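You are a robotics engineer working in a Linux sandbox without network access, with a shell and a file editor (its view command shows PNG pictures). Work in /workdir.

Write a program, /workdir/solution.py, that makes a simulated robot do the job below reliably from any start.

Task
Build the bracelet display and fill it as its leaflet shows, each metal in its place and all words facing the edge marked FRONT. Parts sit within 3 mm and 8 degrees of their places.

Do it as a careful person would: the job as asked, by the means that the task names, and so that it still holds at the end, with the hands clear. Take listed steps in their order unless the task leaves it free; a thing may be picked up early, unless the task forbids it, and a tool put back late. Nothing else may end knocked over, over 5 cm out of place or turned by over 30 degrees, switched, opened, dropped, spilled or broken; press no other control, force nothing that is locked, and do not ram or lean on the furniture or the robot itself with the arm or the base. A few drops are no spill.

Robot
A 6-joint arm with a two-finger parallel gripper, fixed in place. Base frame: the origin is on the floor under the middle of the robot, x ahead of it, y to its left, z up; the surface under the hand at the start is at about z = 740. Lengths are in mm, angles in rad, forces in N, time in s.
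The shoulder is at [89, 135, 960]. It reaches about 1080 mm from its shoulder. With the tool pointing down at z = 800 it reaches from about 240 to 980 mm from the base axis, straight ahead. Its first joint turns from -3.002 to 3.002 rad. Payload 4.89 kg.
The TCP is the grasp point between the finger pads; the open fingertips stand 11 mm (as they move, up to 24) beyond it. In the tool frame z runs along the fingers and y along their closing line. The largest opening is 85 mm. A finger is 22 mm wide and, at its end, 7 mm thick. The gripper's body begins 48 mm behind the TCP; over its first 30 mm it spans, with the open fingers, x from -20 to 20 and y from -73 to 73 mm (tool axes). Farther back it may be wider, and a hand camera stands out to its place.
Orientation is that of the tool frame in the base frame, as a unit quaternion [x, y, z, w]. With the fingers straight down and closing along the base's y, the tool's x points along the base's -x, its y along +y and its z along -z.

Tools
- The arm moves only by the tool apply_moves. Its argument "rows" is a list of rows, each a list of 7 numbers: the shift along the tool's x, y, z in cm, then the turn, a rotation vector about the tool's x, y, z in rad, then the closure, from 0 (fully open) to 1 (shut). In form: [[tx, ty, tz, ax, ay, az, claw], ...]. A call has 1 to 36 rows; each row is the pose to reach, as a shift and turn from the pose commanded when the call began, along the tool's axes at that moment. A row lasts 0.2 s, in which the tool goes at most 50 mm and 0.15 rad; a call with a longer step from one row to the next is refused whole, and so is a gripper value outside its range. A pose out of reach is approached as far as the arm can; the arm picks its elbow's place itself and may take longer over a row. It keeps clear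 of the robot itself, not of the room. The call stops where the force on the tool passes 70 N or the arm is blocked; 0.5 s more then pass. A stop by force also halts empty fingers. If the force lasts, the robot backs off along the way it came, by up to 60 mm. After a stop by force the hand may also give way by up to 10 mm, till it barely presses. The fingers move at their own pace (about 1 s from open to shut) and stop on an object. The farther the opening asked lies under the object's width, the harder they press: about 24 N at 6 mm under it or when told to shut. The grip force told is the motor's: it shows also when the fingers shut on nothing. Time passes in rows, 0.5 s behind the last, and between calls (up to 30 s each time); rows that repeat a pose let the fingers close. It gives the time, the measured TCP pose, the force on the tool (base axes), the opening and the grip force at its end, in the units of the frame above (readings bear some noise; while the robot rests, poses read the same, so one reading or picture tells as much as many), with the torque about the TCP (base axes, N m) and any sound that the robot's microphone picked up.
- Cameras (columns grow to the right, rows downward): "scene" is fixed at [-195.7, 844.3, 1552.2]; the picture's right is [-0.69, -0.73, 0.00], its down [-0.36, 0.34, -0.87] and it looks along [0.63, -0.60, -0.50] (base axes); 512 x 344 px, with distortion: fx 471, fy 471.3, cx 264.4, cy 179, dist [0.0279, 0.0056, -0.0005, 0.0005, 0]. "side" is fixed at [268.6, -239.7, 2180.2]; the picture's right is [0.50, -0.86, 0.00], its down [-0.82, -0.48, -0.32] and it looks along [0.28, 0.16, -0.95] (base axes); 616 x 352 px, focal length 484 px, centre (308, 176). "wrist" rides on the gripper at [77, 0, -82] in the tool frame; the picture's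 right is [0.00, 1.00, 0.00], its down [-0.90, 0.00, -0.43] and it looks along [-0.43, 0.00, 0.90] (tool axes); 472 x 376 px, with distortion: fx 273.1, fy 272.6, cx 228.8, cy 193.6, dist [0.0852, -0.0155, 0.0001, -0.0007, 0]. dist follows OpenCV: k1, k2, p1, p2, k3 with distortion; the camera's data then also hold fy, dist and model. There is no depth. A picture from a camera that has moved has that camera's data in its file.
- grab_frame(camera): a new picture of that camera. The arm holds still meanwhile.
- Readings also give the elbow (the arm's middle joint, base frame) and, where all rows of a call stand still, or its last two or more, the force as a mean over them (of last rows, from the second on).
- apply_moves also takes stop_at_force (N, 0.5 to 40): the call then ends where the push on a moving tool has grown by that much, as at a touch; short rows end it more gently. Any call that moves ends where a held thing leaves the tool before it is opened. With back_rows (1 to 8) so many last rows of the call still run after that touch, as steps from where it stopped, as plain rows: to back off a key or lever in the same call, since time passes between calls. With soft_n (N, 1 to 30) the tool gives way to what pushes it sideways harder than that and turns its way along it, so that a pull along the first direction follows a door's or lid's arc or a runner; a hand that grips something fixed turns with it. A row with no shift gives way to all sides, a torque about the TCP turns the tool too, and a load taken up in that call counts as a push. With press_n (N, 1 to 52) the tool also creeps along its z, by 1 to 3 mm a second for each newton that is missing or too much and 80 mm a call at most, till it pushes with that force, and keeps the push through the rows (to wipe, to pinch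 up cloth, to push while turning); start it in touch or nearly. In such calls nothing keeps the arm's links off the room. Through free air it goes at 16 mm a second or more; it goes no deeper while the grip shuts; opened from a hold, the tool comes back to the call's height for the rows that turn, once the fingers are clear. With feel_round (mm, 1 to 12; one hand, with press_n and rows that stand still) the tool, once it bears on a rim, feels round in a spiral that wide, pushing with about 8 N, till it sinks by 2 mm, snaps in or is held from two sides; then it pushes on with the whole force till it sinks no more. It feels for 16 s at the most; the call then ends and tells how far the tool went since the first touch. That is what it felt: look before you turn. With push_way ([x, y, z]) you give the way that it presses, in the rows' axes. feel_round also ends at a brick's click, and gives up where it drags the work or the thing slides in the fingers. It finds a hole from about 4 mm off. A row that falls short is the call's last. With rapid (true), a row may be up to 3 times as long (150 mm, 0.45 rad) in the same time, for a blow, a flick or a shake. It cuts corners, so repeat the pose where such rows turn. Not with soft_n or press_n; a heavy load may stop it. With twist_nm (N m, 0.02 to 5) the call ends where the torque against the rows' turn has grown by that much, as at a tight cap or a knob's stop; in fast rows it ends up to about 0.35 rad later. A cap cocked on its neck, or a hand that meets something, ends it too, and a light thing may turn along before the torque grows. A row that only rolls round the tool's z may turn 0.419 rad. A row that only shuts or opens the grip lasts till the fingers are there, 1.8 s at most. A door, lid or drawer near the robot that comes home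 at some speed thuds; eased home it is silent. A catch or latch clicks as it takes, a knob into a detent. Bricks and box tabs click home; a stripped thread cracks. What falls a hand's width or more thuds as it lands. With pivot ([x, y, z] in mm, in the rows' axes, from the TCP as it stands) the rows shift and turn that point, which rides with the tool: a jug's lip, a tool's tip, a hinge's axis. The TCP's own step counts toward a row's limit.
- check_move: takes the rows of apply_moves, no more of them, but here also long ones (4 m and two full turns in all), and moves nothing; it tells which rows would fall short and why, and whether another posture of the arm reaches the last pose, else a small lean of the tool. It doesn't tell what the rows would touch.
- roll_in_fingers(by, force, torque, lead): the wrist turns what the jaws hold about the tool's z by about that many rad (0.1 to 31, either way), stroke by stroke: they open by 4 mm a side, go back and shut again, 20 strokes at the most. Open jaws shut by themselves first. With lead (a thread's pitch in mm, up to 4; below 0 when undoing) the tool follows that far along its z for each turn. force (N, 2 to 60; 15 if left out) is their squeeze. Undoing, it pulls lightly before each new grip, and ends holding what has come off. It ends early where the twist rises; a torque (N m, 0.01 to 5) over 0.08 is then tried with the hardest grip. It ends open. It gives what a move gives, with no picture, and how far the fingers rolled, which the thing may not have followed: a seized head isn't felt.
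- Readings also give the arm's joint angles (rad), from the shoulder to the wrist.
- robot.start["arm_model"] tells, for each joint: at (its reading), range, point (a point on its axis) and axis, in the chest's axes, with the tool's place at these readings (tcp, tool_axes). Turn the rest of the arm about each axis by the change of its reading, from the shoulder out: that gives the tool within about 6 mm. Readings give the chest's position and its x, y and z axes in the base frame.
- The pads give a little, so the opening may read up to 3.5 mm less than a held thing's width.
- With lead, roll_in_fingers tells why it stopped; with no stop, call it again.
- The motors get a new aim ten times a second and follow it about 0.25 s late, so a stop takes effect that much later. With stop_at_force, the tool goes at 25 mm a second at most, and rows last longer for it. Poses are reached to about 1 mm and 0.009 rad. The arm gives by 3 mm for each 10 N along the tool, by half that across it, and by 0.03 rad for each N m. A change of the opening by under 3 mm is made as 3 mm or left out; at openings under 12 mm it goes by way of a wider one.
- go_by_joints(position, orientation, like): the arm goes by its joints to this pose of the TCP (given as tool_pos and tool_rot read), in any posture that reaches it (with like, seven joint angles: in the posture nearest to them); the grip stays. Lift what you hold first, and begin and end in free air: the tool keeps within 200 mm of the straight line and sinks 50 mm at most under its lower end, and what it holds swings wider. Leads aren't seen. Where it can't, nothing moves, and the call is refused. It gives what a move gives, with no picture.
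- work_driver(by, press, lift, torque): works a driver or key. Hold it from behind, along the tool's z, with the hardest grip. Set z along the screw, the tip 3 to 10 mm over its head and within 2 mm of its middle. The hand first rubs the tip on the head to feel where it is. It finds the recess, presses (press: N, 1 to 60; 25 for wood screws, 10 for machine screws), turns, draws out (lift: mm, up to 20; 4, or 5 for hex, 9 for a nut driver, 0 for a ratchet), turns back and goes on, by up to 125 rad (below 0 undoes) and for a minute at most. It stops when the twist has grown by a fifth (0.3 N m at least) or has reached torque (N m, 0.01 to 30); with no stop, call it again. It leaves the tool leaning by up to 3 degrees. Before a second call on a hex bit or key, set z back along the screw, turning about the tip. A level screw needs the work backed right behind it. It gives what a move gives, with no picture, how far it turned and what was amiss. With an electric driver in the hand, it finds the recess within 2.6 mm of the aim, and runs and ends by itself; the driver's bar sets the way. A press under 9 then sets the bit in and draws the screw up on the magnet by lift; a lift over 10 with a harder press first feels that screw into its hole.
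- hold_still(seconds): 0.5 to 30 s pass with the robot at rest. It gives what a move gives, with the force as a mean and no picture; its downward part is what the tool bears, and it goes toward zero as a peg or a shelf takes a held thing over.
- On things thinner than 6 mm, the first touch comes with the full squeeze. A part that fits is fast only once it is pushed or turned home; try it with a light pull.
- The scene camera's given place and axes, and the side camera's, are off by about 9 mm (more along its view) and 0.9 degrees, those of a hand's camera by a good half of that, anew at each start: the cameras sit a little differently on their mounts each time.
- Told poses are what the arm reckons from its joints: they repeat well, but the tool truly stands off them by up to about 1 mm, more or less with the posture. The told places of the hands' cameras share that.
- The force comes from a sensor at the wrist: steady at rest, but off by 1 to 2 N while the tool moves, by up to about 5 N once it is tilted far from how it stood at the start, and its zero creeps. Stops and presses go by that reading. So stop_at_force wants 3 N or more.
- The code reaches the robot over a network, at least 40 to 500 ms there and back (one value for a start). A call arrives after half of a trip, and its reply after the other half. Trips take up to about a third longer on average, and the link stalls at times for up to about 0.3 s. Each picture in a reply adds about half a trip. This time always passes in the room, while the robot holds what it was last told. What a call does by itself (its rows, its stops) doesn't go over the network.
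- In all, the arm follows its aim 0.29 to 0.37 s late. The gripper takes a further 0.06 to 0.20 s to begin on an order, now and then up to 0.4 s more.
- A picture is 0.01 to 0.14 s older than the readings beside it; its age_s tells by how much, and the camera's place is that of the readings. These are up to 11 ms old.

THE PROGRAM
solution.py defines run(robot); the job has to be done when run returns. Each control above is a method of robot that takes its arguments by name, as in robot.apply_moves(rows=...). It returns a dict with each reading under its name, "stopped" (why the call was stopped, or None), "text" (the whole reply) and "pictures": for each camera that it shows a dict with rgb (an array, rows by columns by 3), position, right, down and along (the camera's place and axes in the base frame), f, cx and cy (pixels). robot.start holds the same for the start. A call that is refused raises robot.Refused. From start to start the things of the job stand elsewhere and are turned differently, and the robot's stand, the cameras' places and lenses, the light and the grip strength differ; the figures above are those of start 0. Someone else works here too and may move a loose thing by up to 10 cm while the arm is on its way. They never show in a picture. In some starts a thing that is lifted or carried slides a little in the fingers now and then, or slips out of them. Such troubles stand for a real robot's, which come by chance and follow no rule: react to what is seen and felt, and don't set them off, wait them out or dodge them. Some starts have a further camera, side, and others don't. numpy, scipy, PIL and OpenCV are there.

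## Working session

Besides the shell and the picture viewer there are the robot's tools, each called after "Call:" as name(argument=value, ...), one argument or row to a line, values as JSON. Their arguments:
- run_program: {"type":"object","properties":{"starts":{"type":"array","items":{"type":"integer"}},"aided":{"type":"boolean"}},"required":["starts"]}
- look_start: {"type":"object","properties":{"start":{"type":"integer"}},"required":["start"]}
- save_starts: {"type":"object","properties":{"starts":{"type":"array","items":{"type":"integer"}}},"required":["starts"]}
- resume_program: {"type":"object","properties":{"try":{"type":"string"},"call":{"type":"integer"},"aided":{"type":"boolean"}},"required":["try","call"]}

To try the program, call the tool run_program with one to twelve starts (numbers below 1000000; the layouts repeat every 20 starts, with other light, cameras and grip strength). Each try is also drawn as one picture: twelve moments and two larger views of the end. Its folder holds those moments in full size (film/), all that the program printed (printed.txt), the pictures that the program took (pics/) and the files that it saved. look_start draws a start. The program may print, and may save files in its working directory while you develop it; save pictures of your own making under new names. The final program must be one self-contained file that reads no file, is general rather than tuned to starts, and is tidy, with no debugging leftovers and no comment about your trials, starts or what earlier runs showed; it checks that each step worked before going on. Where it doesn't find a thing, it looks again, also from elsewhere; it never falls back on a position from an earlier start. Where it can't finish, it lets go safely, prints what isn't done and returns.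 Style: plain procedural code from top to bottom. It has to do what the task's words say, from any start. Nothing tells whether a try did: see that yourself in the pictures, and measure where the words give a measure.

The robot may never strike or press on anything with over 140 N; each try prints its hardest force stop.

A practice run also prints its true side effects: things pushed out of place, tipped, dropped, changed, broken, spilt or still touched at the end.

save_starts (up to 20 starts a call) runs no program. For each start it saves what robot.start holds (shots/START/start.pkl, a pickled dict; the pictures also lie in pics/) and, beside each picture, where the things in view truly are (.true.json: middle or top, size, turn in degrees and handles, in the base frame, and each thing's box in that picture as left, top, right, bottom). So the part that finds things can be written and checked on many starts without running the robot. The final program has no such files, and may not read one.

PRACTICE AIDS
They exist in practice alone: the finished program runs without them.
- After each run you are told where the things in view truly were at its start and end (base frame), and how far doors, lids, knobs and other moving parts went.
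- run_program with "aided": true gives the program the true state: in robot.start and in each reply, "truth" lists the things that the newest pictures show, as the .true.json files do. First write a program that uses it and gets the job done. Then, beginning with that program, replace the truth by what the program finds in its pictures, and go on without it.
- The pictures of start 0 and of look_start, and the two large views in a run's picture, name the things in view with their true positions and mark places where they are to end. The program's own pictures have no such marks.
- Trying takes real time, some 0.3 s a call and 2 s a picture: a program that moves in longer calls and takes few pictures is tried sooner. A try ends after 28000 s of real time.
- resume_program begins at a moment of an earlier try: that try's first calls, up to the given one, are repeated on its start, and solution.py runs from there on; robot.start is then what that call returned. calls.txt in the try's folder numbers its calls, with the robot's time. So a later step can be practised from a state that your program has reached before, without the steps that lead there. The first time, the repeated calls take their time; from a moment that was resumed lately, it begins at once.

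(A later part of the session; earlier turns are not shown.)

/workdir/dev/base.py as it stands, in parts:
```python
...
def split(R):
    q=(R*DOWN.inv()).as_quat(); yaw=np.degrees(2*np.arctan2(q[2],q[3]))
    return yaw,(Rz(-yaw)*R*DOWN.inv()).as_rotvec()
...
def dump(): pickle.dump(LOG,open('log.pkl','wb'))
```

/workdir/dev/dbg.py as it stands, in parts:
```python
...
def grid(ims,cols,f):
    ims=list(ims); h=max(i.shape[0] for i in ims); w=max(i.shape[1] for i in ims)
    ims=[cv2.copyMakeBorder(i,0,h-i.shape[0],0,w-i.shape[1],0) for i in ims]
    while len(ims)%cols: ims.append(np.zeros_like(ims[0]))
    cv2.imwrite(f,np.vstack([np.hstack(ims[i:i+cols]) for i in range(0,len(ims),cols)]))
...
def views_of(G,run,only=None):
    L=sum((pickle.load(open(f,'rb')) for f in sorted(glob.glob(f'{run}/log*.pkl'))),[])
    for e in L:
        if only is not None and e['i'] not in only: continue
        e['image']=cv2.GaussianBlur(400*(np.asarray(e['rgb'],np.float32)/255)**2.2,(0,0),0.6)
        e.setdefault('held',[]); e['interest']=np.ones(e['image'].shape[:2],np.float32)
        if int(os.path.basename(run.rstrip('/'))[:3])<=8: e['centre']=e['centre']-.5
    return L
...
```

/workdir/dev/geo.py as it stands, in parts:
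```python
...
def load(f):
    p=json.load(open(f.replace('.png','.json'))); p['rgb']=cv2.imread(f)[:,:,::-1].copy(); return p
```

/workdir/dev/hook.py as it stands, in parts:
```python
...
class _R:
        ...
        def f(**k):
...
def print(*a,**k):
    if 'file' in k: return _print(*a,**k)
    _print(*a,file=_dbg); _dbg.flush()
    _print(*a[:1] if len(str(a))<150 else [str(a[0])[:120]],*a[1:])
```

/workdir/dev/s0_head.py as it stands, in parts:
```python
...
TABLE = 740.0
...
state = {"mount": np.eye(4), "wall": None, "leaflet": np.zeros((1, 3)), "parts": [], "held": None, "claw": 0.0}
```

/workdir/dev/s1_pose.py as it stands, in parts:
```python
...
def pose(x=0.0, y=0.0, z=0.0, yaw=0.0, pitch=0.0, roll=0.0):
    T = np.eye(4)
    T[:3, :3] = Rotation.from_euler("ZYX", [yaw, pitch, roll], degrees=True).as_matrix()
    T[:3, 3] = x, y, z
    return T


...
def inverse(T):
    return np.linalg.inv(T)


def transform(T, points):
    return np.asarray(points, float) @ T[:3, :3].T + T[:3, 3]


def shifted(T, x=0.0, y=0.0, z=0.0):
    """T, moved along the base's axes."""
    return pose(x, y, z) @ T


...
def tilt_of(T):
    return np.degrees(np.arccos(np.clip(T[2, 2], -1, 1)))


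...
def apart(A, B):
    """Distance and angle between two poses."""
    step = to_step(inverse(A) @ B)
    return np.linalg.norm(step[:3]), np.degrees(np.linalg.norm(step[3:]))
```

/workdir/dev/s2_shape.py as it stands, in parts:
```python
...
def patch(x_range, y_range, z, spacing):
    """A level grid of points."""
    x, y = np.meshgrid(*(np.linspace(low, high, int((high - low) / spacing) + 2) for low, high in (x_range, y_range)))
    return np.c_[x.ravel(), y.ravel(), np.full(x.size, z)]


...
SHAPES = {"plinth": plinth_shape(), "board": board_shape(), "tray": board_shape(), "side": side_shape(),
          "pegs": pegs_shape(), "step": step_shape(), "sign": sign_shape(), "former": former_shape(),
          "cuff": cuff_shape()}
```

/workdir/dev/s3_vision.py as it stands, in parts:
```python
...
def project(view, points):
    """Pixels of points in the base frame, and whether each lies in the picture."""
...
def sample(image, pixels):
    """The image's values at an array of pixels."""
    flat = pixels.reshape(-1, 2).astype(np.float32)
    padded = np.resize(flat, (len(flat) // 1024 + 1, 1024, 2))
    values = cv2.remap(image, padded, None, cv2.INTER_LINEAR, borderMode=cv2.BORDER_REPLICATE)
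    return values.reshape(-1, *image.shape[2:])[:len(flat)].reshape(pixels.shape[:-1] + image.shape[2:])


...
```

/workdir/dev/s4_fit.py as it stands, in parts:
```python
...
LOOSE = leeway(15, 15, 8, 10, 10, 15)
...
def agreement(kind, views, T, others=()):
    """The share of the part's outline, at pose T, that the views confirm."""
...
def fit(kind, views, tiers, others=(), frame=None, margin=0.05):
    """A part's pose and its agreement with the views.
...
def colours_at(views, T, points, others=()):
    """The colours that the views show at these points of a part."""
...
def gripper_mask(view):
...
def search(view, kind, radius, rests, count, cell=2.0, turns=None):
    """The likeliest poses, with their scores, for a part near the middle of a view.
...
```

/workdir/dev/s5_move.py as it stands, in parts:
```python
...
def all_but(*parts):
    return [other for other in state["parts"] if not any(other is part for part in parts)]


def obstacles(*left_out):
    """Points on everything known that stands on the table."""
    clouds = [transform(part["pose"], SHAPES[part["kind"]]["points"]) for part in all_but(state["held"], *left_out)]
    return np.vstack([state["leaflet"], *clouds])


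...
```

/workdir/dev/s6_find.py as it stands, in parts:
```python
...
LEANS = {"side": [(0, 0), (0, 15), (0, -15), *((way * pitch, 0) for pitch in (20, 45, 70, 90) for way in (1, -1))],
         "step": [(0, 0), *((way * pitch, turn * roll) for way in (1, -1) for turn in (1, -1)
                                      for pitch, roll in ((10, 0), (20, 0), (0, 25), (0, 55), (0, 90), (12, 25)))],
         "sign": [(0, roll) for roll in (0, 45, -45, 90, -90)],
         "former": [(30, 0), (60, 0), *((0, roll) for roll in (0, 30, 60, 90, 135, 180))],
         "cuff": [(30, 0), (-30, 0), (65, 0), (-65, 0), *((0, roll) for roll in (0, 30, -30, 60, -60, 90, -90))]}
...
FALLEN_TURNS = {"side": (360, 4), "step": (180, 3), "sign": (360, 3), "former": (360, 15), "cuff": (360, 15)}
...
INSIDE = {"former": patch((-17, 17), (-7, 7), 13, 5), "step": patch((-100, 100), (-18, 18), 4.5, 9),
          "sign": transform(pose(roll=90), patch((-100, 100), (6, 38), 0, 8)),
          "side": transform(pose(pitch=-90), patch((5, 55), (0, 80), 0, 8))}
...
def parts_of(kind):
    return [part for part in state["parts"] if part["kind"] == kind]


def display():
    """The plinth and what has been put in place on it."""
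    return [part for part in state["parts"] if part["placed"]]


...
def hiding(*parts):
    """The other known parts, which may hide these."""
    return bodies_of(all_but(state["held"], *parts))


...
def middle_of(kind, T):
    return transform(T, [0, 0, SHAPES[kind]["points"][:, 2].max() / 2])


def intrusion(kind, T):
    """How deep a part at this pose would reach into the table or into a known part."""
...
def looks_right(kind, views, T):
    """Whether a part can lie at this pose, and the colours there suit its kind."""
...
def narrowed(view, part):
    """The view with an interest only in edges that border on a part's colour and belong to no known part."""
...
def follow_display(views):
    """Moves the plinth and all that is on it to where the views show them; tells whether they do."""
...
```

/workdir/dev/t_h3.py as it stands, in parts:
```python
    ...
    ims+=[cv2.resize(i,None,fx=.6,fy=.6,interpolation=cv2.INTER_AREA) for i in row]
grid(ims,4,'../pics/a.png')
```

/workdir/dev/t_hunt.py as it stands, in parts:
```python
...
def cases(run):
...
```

```bash
cd /workdir/dev; cat > mk_cases.py <<'E'
# collects all recorded hunts into cases.pkl
from t_hunt import *
C=[]
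for run in sorted(glob.glob('/workdir/runs/0*')):
    if not os.path.exists(run+'/snaps.pkl') or 'hunt' not in open(run+'/dbg.txt').read(): continue
    L=views_of(G,run); S=pickle.load(open(run+'/snaps.pkl','rb')); ns=sorted(S); seen=[]
    for k,n in enumerate(ns):
        st,jobs=pickle.loads(S[n]); f=[p for p in st['parts'] if p['fallen']]
        if not f: continue
        part=f[0]; part.setdefault('last_held',part['pose'])
        if any(np.allclose(part['last_held'],s) for s in seen): continue
        seen.append(part['last_held'])
        end=ns[k+1] if k+1<len(ns) else 1e9
        V=[e for e in L if n<e['n']<=end]
        if len(V)<4: continue
        if part['kind'] in INSIDE and 'colour' not in part: 
            state.clear(); state.update(st); part['colour']=np.median(colours_at(L[9:18],part['home'],INSIDE[part['kind']]),axis=0)
        key={'cuff':'wide cuff'}.get(part['kind'],part['kind'])
        known=[middle_of(p['kind'],p['pose']) for p in st['parts'] if p['kind']==part['kind'] and p is not part]
        tr={}
        for v in V:
            for x in (v['truth'] or []):
                if key in x['name'] and not (key=='step' and 'stepped' in x['name']) and min([np.linalg.norm(q-x['centre']) for q in known]+[99])>15: tr[tuple(x['centre'])]=(x['yaw'],x['tilt'])
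        nxt=None
        if k+1<len(ns):
            s2,_=pickle.loads(S[ns[k+1]]); c=[p for p in s2['parts'] if p['kind']==part['kind'] and np.allclose(p['home'],part['home'])]
            if c: nxt=c[0]['pose']
        for v in V: v.pop('state',None); v.pop('image'); v.pop('interest')
        C.append(dict(run=os.path.basename(run),n=n,st=st,part=part,views=V,truth=tr,next=nxt))
        print(len(C)-1,C[-1]['run'],n,V[0]['i'],len(V),part['kind'],'from',middle_of(part['kind'],part['last_held']).round(),'next',nxt is not None and middle_of(part['kind'],nxt).round(),nxt is not None and round(tilt_of(nxt)),tr)
pickle.dump(C,open('cases.pkl','wb'))
E
python3 mk_cases.py 2>&1 | grep -v Warn
```

```text
0 016_start0 90 25 4 side from [770.  31. 852.] next False False {(772.0, 30.0, 822.0): (-157.0, 0)}
1 016_start5 91 25 4 side from [397. 569. 888.] next False False {(388.0, 558.0, 822.0): (-35.0, 0)}
2 016_start7 93 25 4 side from [355. 563. 853.] next False False {(353.0, 560.0, 822.0): (-38.0, 0)}
3 017_start0 92 25 8 side from [771.  28. 851.] next [772.  31. 828.] 0 {(770.0, 32.0, 822.0): (-156.0, 0), (802.0, 297.0, 815.0): (-8.0, 0)}
4 017_start0 229 59 16 side from [683. 155. 888.] next [1038. -112.  841.] 99 {(846.0, 117.0, 747.0): (172.0, 95)}
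5 017_start0 297 80 16 side from [1038. -112.  841.] next False False {(846.0, 117.0, 747.0): (172.0, 95)}
6 017_start7 91 25 8 side from [354. 563. 853.] next [355. 561. 828.] 1 {(355.0, 560.0, 822.0): (-39.0, 0)}
7 017_start7 203 50 16 side from [406. 625. 964.] next False False {(492.0, 686.0, 750.0): (88.0, 86)}
8 018_start0 229 0 8 side from [683. 155. 888.] next [853. 118. 746.] 96 {(846.0, 117.0, 747.0): (172.0, 95)}
9 018_start0 648 79 8 step from [638. 111. 825.] next [632. 118. 753.] 172 {(629.0, 120.0, 762.0): (-157.0, 6)}
10 019_start10 190 45 16 step from [380. 439. 847.] next [374. 374. 765.] 8 {(376.0, 374.0, 759.0): (179.0, 172)}
11 019_start7 188 45 16 step from [343. 481. 847.] next [337. 420. 766.] 8 {(338.0, 420.0, 759.0): (177.0, 172)}
12 020_start21 888 186 8 cuff from [425. 303. 787.] next [458. 312. 748.] 1 {}
13 020_start21 1046 223 8 cuff from [497. 127. 783.] next [499. 147. 747.] 0 {}
14 020_start23 166 38 8 side from [395. 747. 862.] next [395. 747. 821.] 0 {}
15 020_start23 441 96 8 former from [805. 271. 793.] next [801. 266. 760.] 0 {}
16 020_start23 918 199 8 cuff from [648.  39. 784.] next [622.  40. 748.] 0 {}
17 020_start24 881 187 8 cuff from [513. 198. 785.] next [584. 147. 747.] 0 {}
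18 020_start28 580 122 8 former from [431. 305. 790.] next [460. 275. 753.] 0 {}
19 020_start28 694 148 8 cuff from [343. 392. 785.] next [394. 348. 748.] 0 {}
20 021_start0 369 79 8 former from [716.  84. 836.] next [704. 137. 753.] 1 {(703.0, 138.0, 753.0): (-177.0, 0)}
21 021_start0 486 105 8 former from [654.  48. 835.] next [640. 105. 753.] 1 {(639.0, 106.0, 753.0): (-171.0, 0)}
22 021_start0 677 149 8 former from [589.  35. 835.] next [575. 107. 753.] 1 {(574.0, 108.0, 753.0): (11.0, 0)}
23 021_start0 823 179 8 former from [722.  47. 861.] next [717. 110. 760.] 148 {(716.0, 110.0, 760.0): (-174.0, 148)}
24 021_start0 1089 234 16 former from [669. -38. 880.] next [664. -60. 780.] 128 {(670.0, -58.0, 771.0): (25.0, 0)}
25 021_start3 306 68 8 former from [500. 339. 834.] next [526. 275. 760.] 91 {(526.0, 276.0, 760.0): (-159.0, 92)}
26 021_start3 524 117 8 former from [562. 364. 834.] next [582. 294. 752.] 1 {(582.0, 294.0, 753.0): (-132.0, 0)}
27 021_start3 637 143 8 former from [635. 366. 835.] next [618. 331. 753.] 180 {(618.0, 332.0, 753.0): (-172.0, 180)}
28 021_start3 862 193 8 former from [475. 401. 870.] next [618. 166. 753.] 178 {(618.0, 166.0, 753.0): (-19.0, 180)}
29 021_start3 1083 243 8 former from [530. 446. 881.] next [523. 472. 771.] 1 {(523.0, 472.0, 771.0): (30.0, 0)}
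30 021_start3 1176 265 8 former from [531. 446. 841.] next [556. 614. 753.] 0 {(555.0, 614.0, 753.0): (20.0, 0), (502.0, 424.0, 771.0): (-169.0, 180)}
31 021_start3 1242 283 16 step from [530. 445. 829.] next [244. 535. 835.] 68 {(548.0, 421.0, 819.0): (-175.0, 141)}
32 021_start5 308 68 8 former from [393. 480. 834.] next [332. 430. 760.] 89 {(332.0, 429.0, 760.0): (147.0, 90)}
33 021_start5 484 107 8 former from [436. 427. 835.] next [397. 386. 753.] 179 {(397.0, 386.0, 753.0): (155.0, 180)}
34 021_start5 707 157 8 former from [485. 381. 834.] next [443. 336. 759.] 94 {(443.0, 336.0, 760.0): (132.0, 92)}
35 021_start5 925 207 8 former from [396. 484. 860.] next [332. 419. 753.] 2 {(332.0, 418.0, 753.0): (142.0, 0)}
36 021_start5 1073 238 16 former from [481. 476. 880.] next False False {(437.0, 429.0, 832.0): (135.0, 0)}
37 021_start6 344 73 8 former from [ 606. -177.  835.] next [ 618. -238.  753.] 179 {(618.0, -239.0, 753.0): (-168.0, 180)}
38 021_start6 436 94 8 former from [ 479. -307.  775.] next [ 518. -308.  754.] 180 {(517.0, -308.0, 753.0): (-61.0, 180)}
39 021_start6 657 143 8 former from [ 673. -158.  834.] next [ 715. -229.  753.] 180 {(715.0, -229.0, 753.0): (-127.0, 180)}
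40 022_start11 195 46 20 step from [620. 313. 821.] next [652. 271. 761.] 33 {(652.0, 271.0, 762.0): (-137.0, 33)}
41 022_start12 207 47 8 step from [488. 373. 822.] next [453. 321. 757.] 20 {(453.0, 321.0, 758.0): (144.0, 21)}
42 022_start16 195 46 8 step from [471. 459. 826.] next [431. 500. 761.] 32 {(431.0, 500.0, 761.0): (-129.0, 30)}
43 022_start9 209 47 20 step from [477. 462. 822.] next [410. 408. 758.] 18 {(410.0, 407.0, 750.0): (138.0, 162)}
44 023_start9 396 27 8 step from [353. 323. 803.] next [355. 313. 748.] 180 {(355.0, 313.0, 749.0): (-47.0, 180)}
45 023_start9 463 42 8 step from [363. 432. 839.] next [344. 504. 751.] 174 {(344.0, 504.0, 759.0): (125.0, 5)}
46 023_start9 688 91 8 former from [658.  83. 791.] next [668.  94. 753.] 1 {(707.0, 375.0, 761.0): (-45.0, 0), (668.0, 94.0, 753.0): (-39.0, 0)}
47 023_start9 1634 287 16 cuff from [369. 339. 887.] next [348.  94. 805.] 88 {}
48 024_start11 402 30 20 step from [185. 453. 786.] next [217. 502. 779.] 107 {(236.0, 505.0, 758.0): (-45.0, 22)}
```

```bash
cd /workdir/dev; cat > bench0.py <<'E'
# dumps all candidate fits of the first round of each case
from t_hunt import *
import warnings; warnings.simplefilter('ignore')
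from multiprocessing import Pool
C=pickle.load(open('cases.pkl','rb'))
def prep(c):
    state.clear(); state.update(c['st']); part=c['part']; state['parts']=all_but(part)
    state.setdefault('leaflet',np.zeros((1,3)))
    for e in c['views']:
        e['image']=cv2.GaussianBlur(400*(np.asarray(e['rgb'],np.float32)/255)**2.2,(0,0),0.6); e['held']=[]; e['interest']=np.ones(e['image'].shape[:2],np.float32)
    return part,c['views']
def cands(part, views):
    kind, start, views = part["kind"], part["last_held"], [narrowed(view, part) for view in views]
    middle, top = middle_of(kind, pose()), start[2, 3] - TABLE + 15
    leans = [pose(pitch=pitch, roll=roll) @ pose(*-middle) for pitch, roll in sorted(set(LEANS[kind]))]
    rests = [shifted(T, z=height - transform(T, SHAPES[kind]["points"])[:, 2].min())
             for T in leans for height in np.arange(4, np.clip(top, 5, 30 if kind == "side" else 125), 22)]
    found = [pair for view in views for pair in search(view, kind, 220, rests, 2, 3.0, range(0, *FALLEN_TURNS[kind]))]
    guesses = [shifted(start, z=-drop) for drop in np.arange(0, top, 8)]
    for _, T in sorted(found, key=lambda pair: -pair[0]):
        if len(guesses) < 100 and not any(np.all(np.array(apart(T, other)) < 8) for other in guesses):
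            guesses.append(T)
    return found,[fit(kind, views, [([T], LOOSE)], hiding()) for T in guesses]
def one(i):
    cv2.setNumThreads(1)
    c=C[i]; part,V=prep(c); follow_display(V[:4]); t=time.time(); r=cands(part,V[:4]); return i,r,time.time()-t
if __name__=='__main__':
    with Pool(2) as p: R=p.map(one,[i for i in range(len(C)) if i!=5],1)
    pickle.dump(R,open('bench0.pkl','wb')); print([round(r[2]) for r in R])
E
OMP_NUM_THREADS=1 OPENBLAS_NUM_THREADS=1 timeout 560 python3 bench0.py
```

```text
[27, 27, 26, 26, 31, 30, 32, 32, 45, 45, 42, 10, 10, 31, 12, 10, 11, 12, 11, 16, 15, 15, 16, 15, 15, 13, 13, 12, 14, 14, 44, 11, 12, 13, 13, 14, 14, 12, 15, 38, 37, 45, 37, 39, 46, 11, 16, 33]
```

```bash
cd /workdir/dev; cat > bench1.py <<'E'
from bench0 import *
R=pickle.load(open('bench0.pkl','rb'))
def truth(i):
    c=C[i]
    if i==47: return None
    if c['truth']: 
        k=list(c['truth']); k=k[-1] if i==46 else k[0]; return np.array(k),c['truth'][k][1]
    return middle_of(c['part']['kind'],c['next']),0
def right(i,kind,T):
    t=truth(i)
    if t is None: return np.linalg.norm(transform(inverse(display()[0]['pose']),middle_of(kind,T))-[158,-60,10])<25
    tl=tilt_of(T); tt=t[1]
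    if kind in('step','former'): tl,tt=min(tl,180-tl),min(tt,180-tt)
    return np.linalg.norm(middle_of(kind,T)-t[0])<(11 if kind in('step','side') else 6) and abs(tl-tt)<12
def unsteady(kind,T):
    points=transform(T,SHAPES[kind]['points'])
    gaps=np.minimum(points[:,2]-TABLE,cdist(points,obstacles()).min(1)-3)
    for tray in parts_of('tray'):
        l=transform(inverse(tray['pose']),points); gaps=np.where(np.abs(l[:,:2]).max(1)<135,np.minimum(gaps,l[:,2]-22),gaps)
    t=np.float32(points[gaps<4,:2])
    if not len(t): return 99
    return max(0,-cv2.pointPolygonTest(cv2.convexHull(t),tuple(map(float,transform(T,SHAPES[kind]['points'].mean(0))[:2])),True))
if __name__=='__main__':
  for i,(found,fits),_ in R:
    c=C[i]; part,V=prep(c); V=V[:4]; follow_display(V); kind=part['kind']; N=[narrowed(v,part) for v in V]
    F=[(T,s) for T,s in fits if s>.15 and looks_right(kind,N,T)]; F.sort(key=lambda p:-p[1])
    def d(T,s): return '%.2f plain %.2f views %s unst %.0f dist %.0f'%(s,agreement(kind,V,T,hiding()),np.array([agreement(kind,[v],T,hiding()) for v in N]).round(1),unsteady(kind,T),np.hypot(*(T-part['last_held'])[:2,3]))
    a=[p for p in F if right(i,kind,p[0])]; b=[p for p in F if not right(i,kind,p[0])]; b2=[p for p in b if unsteady(kind,p[0])<6]
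    print(i,kind,'OK',d(*a[0]) if a else '-','| WRONG','%.2f u%.0f'%(b[0][1],unsteady(kind,b[0][0])) if b else '-','| steady',d(*b2[0])+' off %.0f'%(np.linalg.norm(middle_of(kind,b2[0][0])-truth(i)[0]) if truth(i) else -1) if b2 else '-')
E
timeout 570 python3 bench1.py
```

```text
0 side OK 0.55 plain 0.62 views [0.6 0.6 0.6 0.5] unst 0 dist 2 | WRONG 0.22 u99 | steady 0.17 plain 0.19 views [0.1 0.2 0.2 0.1] unst 0 dist 84 off 83
1 side OK - | WRONG 0.33 u99 | steady 0.19 plain 0.24 views [0.2 0.2 0.3 0.2] unst 0 dist 2 off 17
2 side OK 0.54 plain 0.62 views [0.5 0.6 0.5 0.5] unst 0 dist 3 | WRONG 0.23 u0 | steady 0.23 plain 0.26 views [0.2 0.3 0.3 0.1] unst 0 dist 1 off 12
3 side OK 0.56 plain 0.62 views [0.6 0.6 0.5 0.5] unst 0 dist 3 | WRONG 0.20 u99 | steady 0.16 plain 0.19 views [0.1 0.3 0.1 0.1] unst 0 dist 85 off 83
4 side OK 0.63 plain 0.63 views [0.6 0.6 0.6 0.7] unst 0 dist 132 | WRONG 0.24 u43 | steady 0.22 plain 0.22 views [0.2 0.2 0.3 0.2] unst 0 dist 366 off 200
6 side OK 0.53 plain 0.60 views [0.5 0.6 0.5 0.4] unst 0 dist 2 | WRONG 0.22 u99 | steady -
7 side OK 0.69 plain 0.71 views [0.6 0.5 0.7 0.7] unst 0 dist 74 | WRONG 0.26 u38 | steady 0.17 plain 0.19 views [0.2 0.2 0.2 0.1] unst 0 dist 260 off 205
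8 side OK 0.61 plain 0.61 views [0.6 0.6 0.5 0.7] unst 0 dist 132 | WRONG 0.34 u6 | steady 0.23 plain 0.23 views [0.2 0.2 0.4 0.2] unst 0 dist 381 off 217
9 step OK 0.49 plain 0.51 views [0.5 0.5 0.5 0.5] unst 0 dist 10 | WRONG 0.29 u2 | steady 0.29 plain 0.30 views [0.3 0.3 0.3 0.3] unst 2 dist 8 off 12
10 step OK 0.39 plain 0.42 views [0.4 0.4 0.3 0.3] unst 0 dist 65 | WRONG 0.27 u23 | steady -
11 step OK 0.35 plain 0.37 views [0.4 0.4 0.2 0.3] unst 10 dist 61 | WRONG 0.26 u23 | steady 0.17 plain 0.20 views [0.2 0.2 0.2 0.1] unst 3 dist 47 off 57
12 cuff OK 0.66 plain 0.68 views [0.6 0.5 0.8 0.7] unst 0 dist 34 | WRONG 0.59 u99 | steady 0.32 plain 0.34 views [0.4 0.3 0.3 0.4] unst 5 dist 37 off 8
13 cuff OK 0.49 plain 0.49 views [0.5 0.5 0.5 0.4] unst 0 dist 20 | WRONG 0.32 u99 | steady 0.30 plain 0.30 views [0.  0.3 0.  0. ] unst 0 dist 335 off 321
14 side OK 0.63 plain 0.67 views [0.7 0.6 0.5 0.7] unst 99 dist 1 | WRONG 0.27 u0 | steady 0.27 plain 0.27 views [0.2 0.2 0.2 0.4] unst 0 dist 2 off 14
15 former OK 0.85 plain 0.85 views [0.6 0.7 0.6 0.6] unst 0 dist 7 | WRONG 0.48 u0 | steady 0.48 plain 0.48 views [0.5 0.4 0.2 0.4] unst 0 dist 9 off 0
16 cuff OK 0.74 plain 0.74 views [0.7 0.7 0.8 0.8] unst 0 dist 26 | WRONG 0.55 u99 | steady 0.25 plain 0.25 views [0.2 0.  0.  0. ] unst 1 dist 193 off 180
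17 cuff OK 0.40 plain 0.43 views [0.4 0.5 0.4 0.3] unst 0 dist 85 | WRONG 0.53 u0 | steady 0.53 plain 0.54 views [0.5 0.1 0.5 0.6] unst 0 dist 160 off 82
18 former OK 0.85 plain 0.85 views [0.6 0.7 0.6 0.6] unst 0 dist 42 | WRONG 0.42 u0 | steady 0.42 plain 0.43 views [0.5 0.4 0.3 0.2] unst 0 dist 42 off 1
19 cuff OK 0.73 plain 0.73 views [0.7 0.7 0.8 0.8] unst 0 dist 67 | WRONG 0.38 u99 | steady 0.37 plain 0.37 views [0.  0.3 0.5 0. ] unst 0 dist 351 off 379
20 former OK 0.84 plain 0.84 views [0.6 0.6 0.6 0.6] unst 0 dist 55 | WRONG 0.48 u0 | steady 0.48 plain 0.48 views [0.3 0.4 0.4 0.3] unst 0 dist 58 off 2
21 former OK 0.84 plain 0.84 views [0.6 0.6 0.5 0.6] unst 0 dist 58 | WRONG 0.35 u2 | steady 0.35 plain 0.36 views [0.2 0.2 0.3 0.4] unst 2 dist 62 off 9
22 former OK 0.83 plain 0.83 views [0.7 0.6 0.5 0.6] unst 0 dist 73 | WRONG 0.29 u0 | steady 0.29 plain 0.29 views [0.3 0.2 0.2 0.1] unst 0 dist 77 off 7
23 former OK 0.65 plain 0.71 views [0.6 0.5 0.5 0.4] unst 0 dist 70 | WRONG 0.48 u0 | steady 0.48 plain 0.51 views [0.4 0.4 0.4 0.3] unst 0 dist 57 off 3
24 former OK - | WRONG - | steady -
25 former OK 0.67 plain 0.67 views [0.3 0.6 0.4 0.5] unst 0 dist 82 | WRONG 0.23 u8 | steady 0.22 plain 0.26 views [0.1 0.2 0.2 0.1] unst 0 dist 68 off 7
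26 former OK 0.75 plain 0.80 views [0.5 0.6 0.3 0.5] unst 0 dist 72 | WRONG 0.36 u11 | steady 0.35 plain 0.37 views [0.2 0.4 0.1 0.1] unst 0 dist 63 off 7
27 former OK 0.60 plain 0.71 views [0.4 0.5 0.2 0.2] unst 0 dist 38 | WRONG 0.31 u1 | steady 0.31 plain 0.39 views [0.2 0.3 0.1 0.1] unst 1 dist 32 off 9
28 former OK 0.64 plain 0.72 views [0.7 0.  0.  0.1] unst 0 dist 275 | WRONG 0.47 u0 | steady 0.47 plain 0.51 views [0.5 0.  0.  0. ] unst 0 dist 275 off 14
29 former OK 0.55 plain 0.68 views [0.  0.3 0.3 0. ] unst 0 dist 27 | WRONG 0.41 u0 | steady 0.41 plain 0.46 views [0.  0.2 0.3 0. ] unst 0 dist 16 off 21
30 former OK 0.84 plain 0.84 views [0.1 0.7 0.6 0.7] unst 0 dist 169 | WRONG 0.42 u6 | steady 0.42 plain 0.42 views [0.1 0.3 0.5 0.3] unst 3 dist 165 off 6
31 step OK - | WRONG 0.15 u0 | steady 0.15 plain 0.18 views [0.1 0.1 0.2 0.1] unst 0 dist 32 off 58
32 former OK 0.79 plain 0.79 views [0.6 0.6 0.  0. ] unst 0 dist 67 | WRONG 0.49 u99 | steady 0.44 plain 0.45 views [0.1 0.5 0.  0. ] unst 0 dist 88 off 3
33 former OK 0.68 plain 0.72 views [0.5 0.6 0.1 0.1] unst 0 dist 57 | WRONG 0.36 u0 | steady 0.36 plain 0.38 views [0.2 0.4 0.  0. ] unst 0 dist 56 off 11
34 former OK 0.70 plain 0.72 views [0.5 0.7 0.  0. ] unst 0 dist 75 | WRONG 0.35 u0 | steady 0.35 plain 0.36 views [0.1 0.4 0.  0. ] unst 0 dist 73 off 3
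35 former OK 0.84 plain 0.84 views [0.5 0.6 0.  0. ] unst 0 dist 92 | WRONG 0.41 u99 | steady 0.31 plain 0.31 views [0.4 0.1 0.  0. ] unst 0 dist 96 off 16
36 former OK - | WRONG 0.16 u99 | steady -
37 former OK 0.77 plain 0.85 views [0.5 0.5 0.5 0.7] unst 0 dist 62 | WRONG 0.34 u8 | steady 0.26 plain 0.28 views [0.2 0.2 0.2 0.2] unst 0 dist 74 off 9
38 former OK 0.63 plain 0.80 views [0.4 0.4 0.5 0.4] unst 0 dist 49 | WRONG 0.31 u0 | steady 0.31 plain 0.34 views [0.1 0.2 0.3 0.3] unst 0 dist 54 off 6
39 former OK 0.83 plain 0.86 views [0.7 0.5 0.6 0.5] unst 0 dist 83 | WRONG 0.48 u4 | steady 0.48 plain 0.50 views [0.2 0.2 0.3 0.5] unst 4 dist 87 off 5
40 step OK 0.47 plain 0.60 views [0.4 0.5 0.4 0.5] unst 0 dist 57 | WRONG 0.29 u0 | steady 0.29 plain 0.35 views [0.3 0.4 0.3 0.2] unst 0 dist 55 off 6
41 step OK 0.54 plain 0.62 views [0.5 0.6 0.6 0.5] unst 0 dist 60 | WRONG 0.26 u27 | steady 0.17 plain 0.23 views [0.1 0.2 0.2 0.1] unst 0 dist 51 off 27
42 step OK 0.56 plain 0.62 views [0.5 0.6 0.6 0.5] unst 0 dist 61 | WRONG 0.32 u0 | steady 0.32 plain 0.34 views [0.3 0.3 0.3 0.3] unst 0 dist 61 off 8
43 step OK 0.49 plain 0.51 views [0.5 0.4 0.3 0.3] unst 0 dist 88 | WRONG 0.22 u86 | steady -
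44 step OK 0.55 plain 0.62 views [0.3 0.4 0.3 0.4] unst 0 dist 11 | WRONG 0.30 u99 | steady -
45 step OK 0.52 plain 0.53 views [0.5 0.5 0.5 0.6] unst 70 dist 69 | WRONG 0.27 u99 | steady 0.16 plain 0.17 views [0.1 0.2 0.1 0.3] unst 0 dist 79 off 28
46 former OK 0.85 plain 0.86 views [0.6 0.7 0.6 0.6] unst 0 dist 15 | WRONG 0.43 u0 | steady 0.43 plain 0.61 views [0.  0.4 0.  0. ] unst 0 dist 291 off 279
47 cuff OK - | WRONG 0.35 u99 | steady 0.26 plain 0.30 views [0.2 0.1 0.3 0.3] unst 0 dist 408 off -1
48 step OK 0.36 plain 0.62 views [0.2 0.4 0.4 0.4] unst 0 dist 76 | WRONG 0.31 u0 | steady 0.31 plain 0.35 views [0.2 0.2 0.2 0.2] unst 0 dist 208 off 227
```

```bash
cd /workdir/dev; grep -n -B3 -A32 "slipped" /workdir/runs/020_start24/dbg.txt | cut -c1-140 | tail -38; grep -h "found tray\|found board\|found step" /workdir/runs/02[02]*/dbg.txt | cut -c1-80 | grep -A1 tray | grep -v "^--"
```

```text
251-[185]   hold 0.66 56.0 -0.7 -0.7 0.4 | -0.8 -0.0 -0.4
252-[186]   hold 0.69 56.0 -0.0 -0.1 -0.0 | 0.2 0.0 0.1
253-[186] STOP move<travel<carry<lower stopped in row 9: the held thing left the tool; the commanded pose is 
254:The cuff slipped out of the fingers.
255-[186] snap 881
256-[190]   display 0.70 d -0.4 -0.2 -0.3 | 0.2 0.0 0.0
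257-[190]   refit board 0.85 d -0.1 -0.8 -0.1 | 0.0 0.3 -0.1
258-[190] hunt 0.65 583.8 147.1 739.2 | -55.8 -0.4 0.2
259-[194]   display 0.68 d 0.2 0.4 0.2 | -0.2 0.0 0.0
260-[194]   refit cuff 0.64 d 0.1 -0.2 0.1 | -0.8 0.0 -0.0
261-[194]   final brass cuff on the right former of the upper step True d -0.3 0.9 -0.1 | 1.6 -0.3 0.0
262-[194]   refit cuff 0.58 d -0.3 0.0 0.1 | -0.3 0.0 0.0
263-[194]   final brass cuff on the middle former of the lower step True d 0.3 0.2 0.1 | 1.0 0.1 -0.1
264-[194]   refit cuff 0.69 d 0.2 -0.3 -0.2 | 0.2 0.0 0.0
265-[194]   final aluminium cuff on the middle former of the upper step True d 0.2 0.9 0.4 | 0.6 -0.3 0.4
266-[194]   refit cuff 0.69 d 0.2 0.2 0.2 | -0.4 -0.0 -0.0
267-[194]   final aluminium cuff on the left former of the lower step True d 0.3 -1.2 -0.3 | 0.1 -0.2 0.0
268-[194]   refit former 0.76 d -0.5 -0.1 0.2 | 0.3 0.0 -0.0
269-[194]   final left former of the upper step True d -0.3 0.1 -0.6 | 0.1 -0.1 0.2
270-[194]   refit former 0.73 d -0.2 -0.0 0.0 | -0.5 0.0 0.0
271-[194]   final right former of the lower step True d 0.7 1.0 -0.4 | 0.1 -0.2 0.1
272-[194] snap 910
273-[194] == copper cuff on the right former of the lower step 583.8 147.1 739.2 | -55.8 -0.4 0.2
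274-[196]   display 0.75 d 0.4 -0.2 -0.1 | 0.1 0.0 -0.0
275-[196]   refit former 0.75 d 0.0 -0.1 -0.1 | 0.1 0.0 -0.0
276-[198]   refit cuff 0.67 d -0.3 -0.2 0.7 | 0.3 0.4 -0.2
277-[198]   grasp merit 1.2 room 5.1 w 57 0.0 0.0 28.8 | 54.0 0.0 0.0
278-[199]   refit cuff 0.65 d 0.1 0.1 0.1 | -0.2 -0.0 -0.0
279-[200]   hold 0.66 56.0 0.0 0.0 0.0 | -0.2 -0.0 -0.7
280-[201]   hold 0.65 56.0 0.0 0.0 0.0 | 0.2 -0.0 0.1
281-[202]   hold 0.70 56.0 0.0 0.0 0.0 | -0.0 -0.0 0.1
282-[203]   hold 0.71 56.0 -0.1 -0.1 0.3 | 0.8 -0.0 0.8
283-[203]   down 0 0 True slide -0.3 d -0.3 0.7 -0.2 | -0.2 0.1 0.2
284-[205]   display 0.74 d -0.0 0.2 0.1 | -0.1 0.0 -0.0
285-[205]   refit cuff 0.64 d 0.1 0.1 0.0 | 0.7 0.0 -0.0
286-[205] 
[17] found tray 0.49 161.4 656.6 741.1 | 44.7 0.8 0.5
[17] found step 0.64 222.7 693.0 758.0 | 134.5 0.0 -0.0
[17] found tray 0.52 679.7 218.3 739.3 | 88.1 0.1 0.3
[17] found step 0.57 569.1 222.2 758.0 | 87.7 -0.0 -0.0
[214] found tray 0.74 227.1 734.4 739.8 | 138.0 -0.0 0.0
[14] found board 0.58 675.1 286.3 739.8 | 135.0 0.0 0.0
[17] found tray 0.47 223.5 732.4 739.9 | 133.9 0.0 0.0
[17] found step 0.56 201.8 711.3 758.0 | 134.0 -0.0 -0.0
[17] found tray 0.50 285.1 671.1 739.6 | 132.4 0.2 0.4
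[17] found step 0.63 262.7 650.4 758.1 | 132.5 -0.0 -0.0
[17] found tray 0.53 347.1 616.6 739.9 | 135.0 0.0 0.0
[17] found step 0.65 269.3 538.8 758.0 | 134.9 -0.0 -0.0
[17] found tray 0.51 228.8 581.5 740.0 | 144.2 -0.0 0.0
[17] found step 0.57 272.3 642.2 757.9 | 144.2 -0.0 -0.0
[17] found tray 0.52 335.0 627.4 739.9 | 137.8 0.0 0.0
[17] found step 0.63 261.2 545.6 757.8 | 137.9 -0.0 0.0
```

```bash
cd /workdir/dev; cat > t_tray.py <<'E'
from t_hunt import *
run=glob.glob('/workdir/runs/'+sys.argv[1])[0]; L=views_of(G,run)
st=L[20]['state']; state.update(st); sign=parts_of('sign')[0]['home']; T=sign@pose(0,-35,-12)
sc=[]
for e in L[25:]:
    p,ins=project(e,transform(T,patch((-135,135),(-140,140),8,20))); ok=ins&(sample(gripper_mask(e),p)<.5)
    sc.append((ok.mean()*1+ (e['state']['held'] is None)*.2,e['i']))
sc.sort(reverse=True); print(sc[:12]); ims=[]
for z,i in zip((8,18,24,24),[int(a) for a in sys.argv[2].split(',')] if len(sys.argv)>2 else [s[1] for s in sc[:4]]):
    x,y=np.meshgrid(np.arange(-150,150,.5),np.arange(160,-160,-.5)); p,ins=project(L[i],transform(T,np.stack([x,y,0*x+z],-1)))
    im=cv2.remap(L[i]['rgb'][:,:,::-1].copy(),np.float32(p),None,cv2.INTER_CUBIC)
    for k in range(-140,141,20):
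        cv2.line(im,((k+150)*2,0),((k+150)*2,8),(0,0,255)); cv2.putText(im,str(k),((k+150)*2-12,20),0,.35,(0,0,255)); cv2.line(im,(0,(160-k)*2),(8,(160-k)*2),(0,0,255)); cv2.putText(im,str(k),(10,(160-k)*2+4),0,.35,(0,0,255))
    cv2.putText(im,f'{i} z{z}',(500,630),0,.5,(0,255,255)); ims.append(im)
grid(ims,2,'../pics/a.png')
E
python3 t_tray.py 020_start23
```

```text
[(np.float64(1.1083333333333334), 38), (np.float64(1.0916666666666668), 39), (np.float64(0.9416666666666667), 271), (np.float64(0.8666666666666667), 69), (np.float64(0.8083333333333333), 36), (np.float64(0.8041666666666667), 50), (np.float64(0.7916666666666667), 48), (np.float64(0.7791666666666668), 273), (np.float64(0.7708333333333333), 34), (np.float64(0.7541666666666667), 40), (np.float64(0.7458333333333333), 41), (np.float64(0.7416666666666667), 49)]
```

View /workdir/pics/a.png

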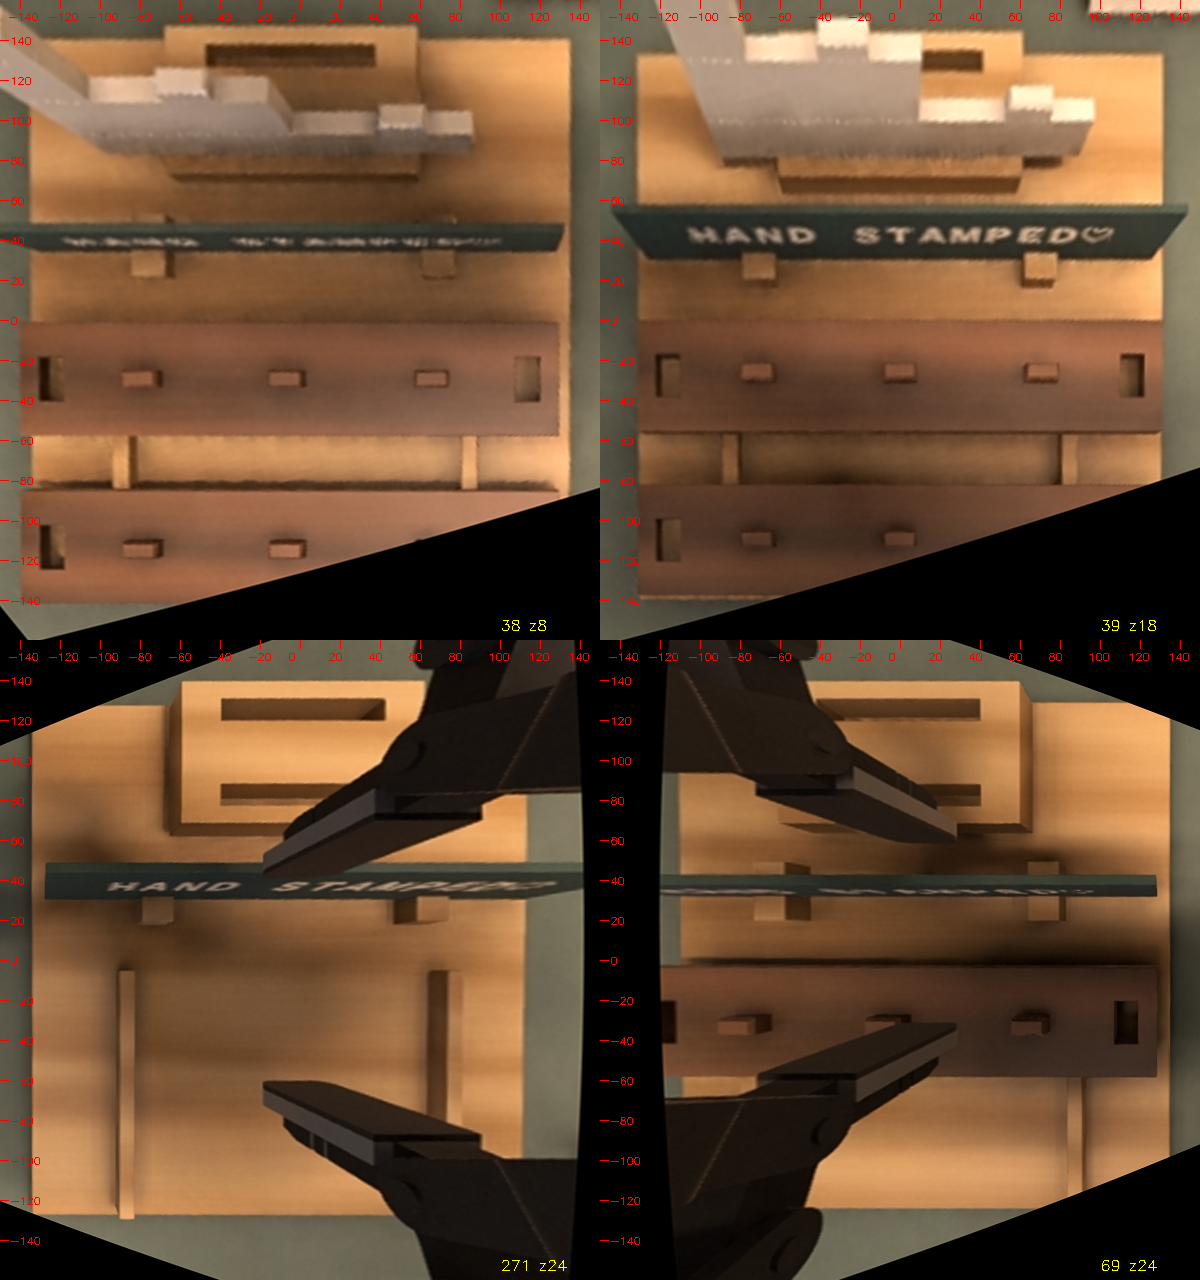

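```bash
cd /workdir/dev; grep -h "way up" /workdir/runs/023*/dbg.txt /workdir/runs/024*/dbg.txt; cat ed.py; cat > t_way.py <<'E'
from bench1 import *
for i,(found,fits),_ in R:
    c=C[i]
    if c['part']['kind']!='step' or i==31: continue
    part,V=prep(c); V=V[:4]; follow_display(V)
    F=sorted([p for p in fits if right(i,'step',p[0])],key=lambda p:-p[1]); T=F[0][0]
    o=[]
    for X in (T,T@pose(z=9,roll=180)):
        X2,s=fit('step',V,[([X],LOOSE)],hiding())
        o.append('tilt %3.0f pegs %.2f (%.2f) all %.2f unst %2.0f intr %.0f'%(tilt_of(X),agreement('pegs',V,X,hiding()),agreement('pegs',V,X2,hiding()),s,unsteady('step',X2),intrusion('step',X2)))
    print(i,'true',truth(i)[1],' | '.join(o))
E
python3 t_way.py
```

```text
[3]   way up 163 0.07
[10]   way up 162 0.06
[23]   way up 161 0.04
[30]   way up 180 0.07
[37]   way up 179 0.04
[45]   way up 174 0.21
[52]   way up 5 0.42
[65]   way up 0 0.40
[72]   way up 1 0.44
[83]   way up 0 0.41
[2]   way up 33 0.45
[15]   way up 0 0.45
[22]   way up 0 0.47
[33]   way up 19 0.48
[41]   way up 24 0.44
[45]   way up 107 0.15
def sub(f,a,b,n=1):
    f='/workdir/dev/'+f; s=open(f).read(); assert a in s,(f,a); open(f,'w').write(s.replace(a,b,n))
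def cut(f,a,b,new):
    f='/workdir/dev/'+f; s=open(f).read(); i=s.index(a); j=s.index(b,i) if b else len(s); open(f,'w').write(s[:i]+new+s[j:])
9 true 6 tilt   7 pegs 0.32 (0.37) all 0.53 unst  0 intr 2 | tilt 173 pegs 0.19 (0.20) all 0.59 unst  0 intr 0
10 true 172 tilt   7 pegs 0.06 (0.06) all 0.42 unst  0 intr 1 | tilt 173 pegs 0.10 (0.10) all 0.56 unst  0 intr 1
11 true 172 tilt   7 pegs 0.07 (0.06) all 0.38 unst  0 intr 1 | tilt 173 pegs 0.09 (0.08) all 0.46 unst  0 intr 2
40 true 33 tilt  32 pegs 0.45 (0.43) all 0.61 unst  0 intr 4 | tilt 148 pegs 0.20 (0.19) all 0.75 unst  0 intr 7
41 true 21 tilt  22 pegs 0.38 (0.39) all 0.62 unst  0 intr 1 | tilt 158 pegs 0.25 (0.26) all 0.72 unst  0 intr 1
42 true 30 tilt  32 pegs 0.56 (0.55) all 0.62 unst  0 intr 1 | tilt 148 pegs 0.20 (0.19) all 0.57 unst  0 intr 0
43 true 162 tilt  18 pegs 0.11 (0.10) all 0.51 unst  0 intr 0 | tilt 162 pegs 0.10 (0.10) all 0.64 unst  0 intr 0
44 true 180 tilt 180 pegs 0.06 (0.07) all 0.62 unst  0 intr 0 | tilt   0 pegs 0.05 (0.05) all 0.47 unst 99 intr 0
45 true 5 tilt   6 pegs 0.36 (0.36) all 0.54 unst 68 intr 2 | tilt 174 pegs 0.22 (0.21) all 0.66 unst  0 intr 5
48 true 22 tilt  19 pegs 0.48 (0.41) all 0.63 unst  0 intr 0 | tilt 161 pegs 0.26 (0.30) all 0.72 unst  0 intr 0
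```

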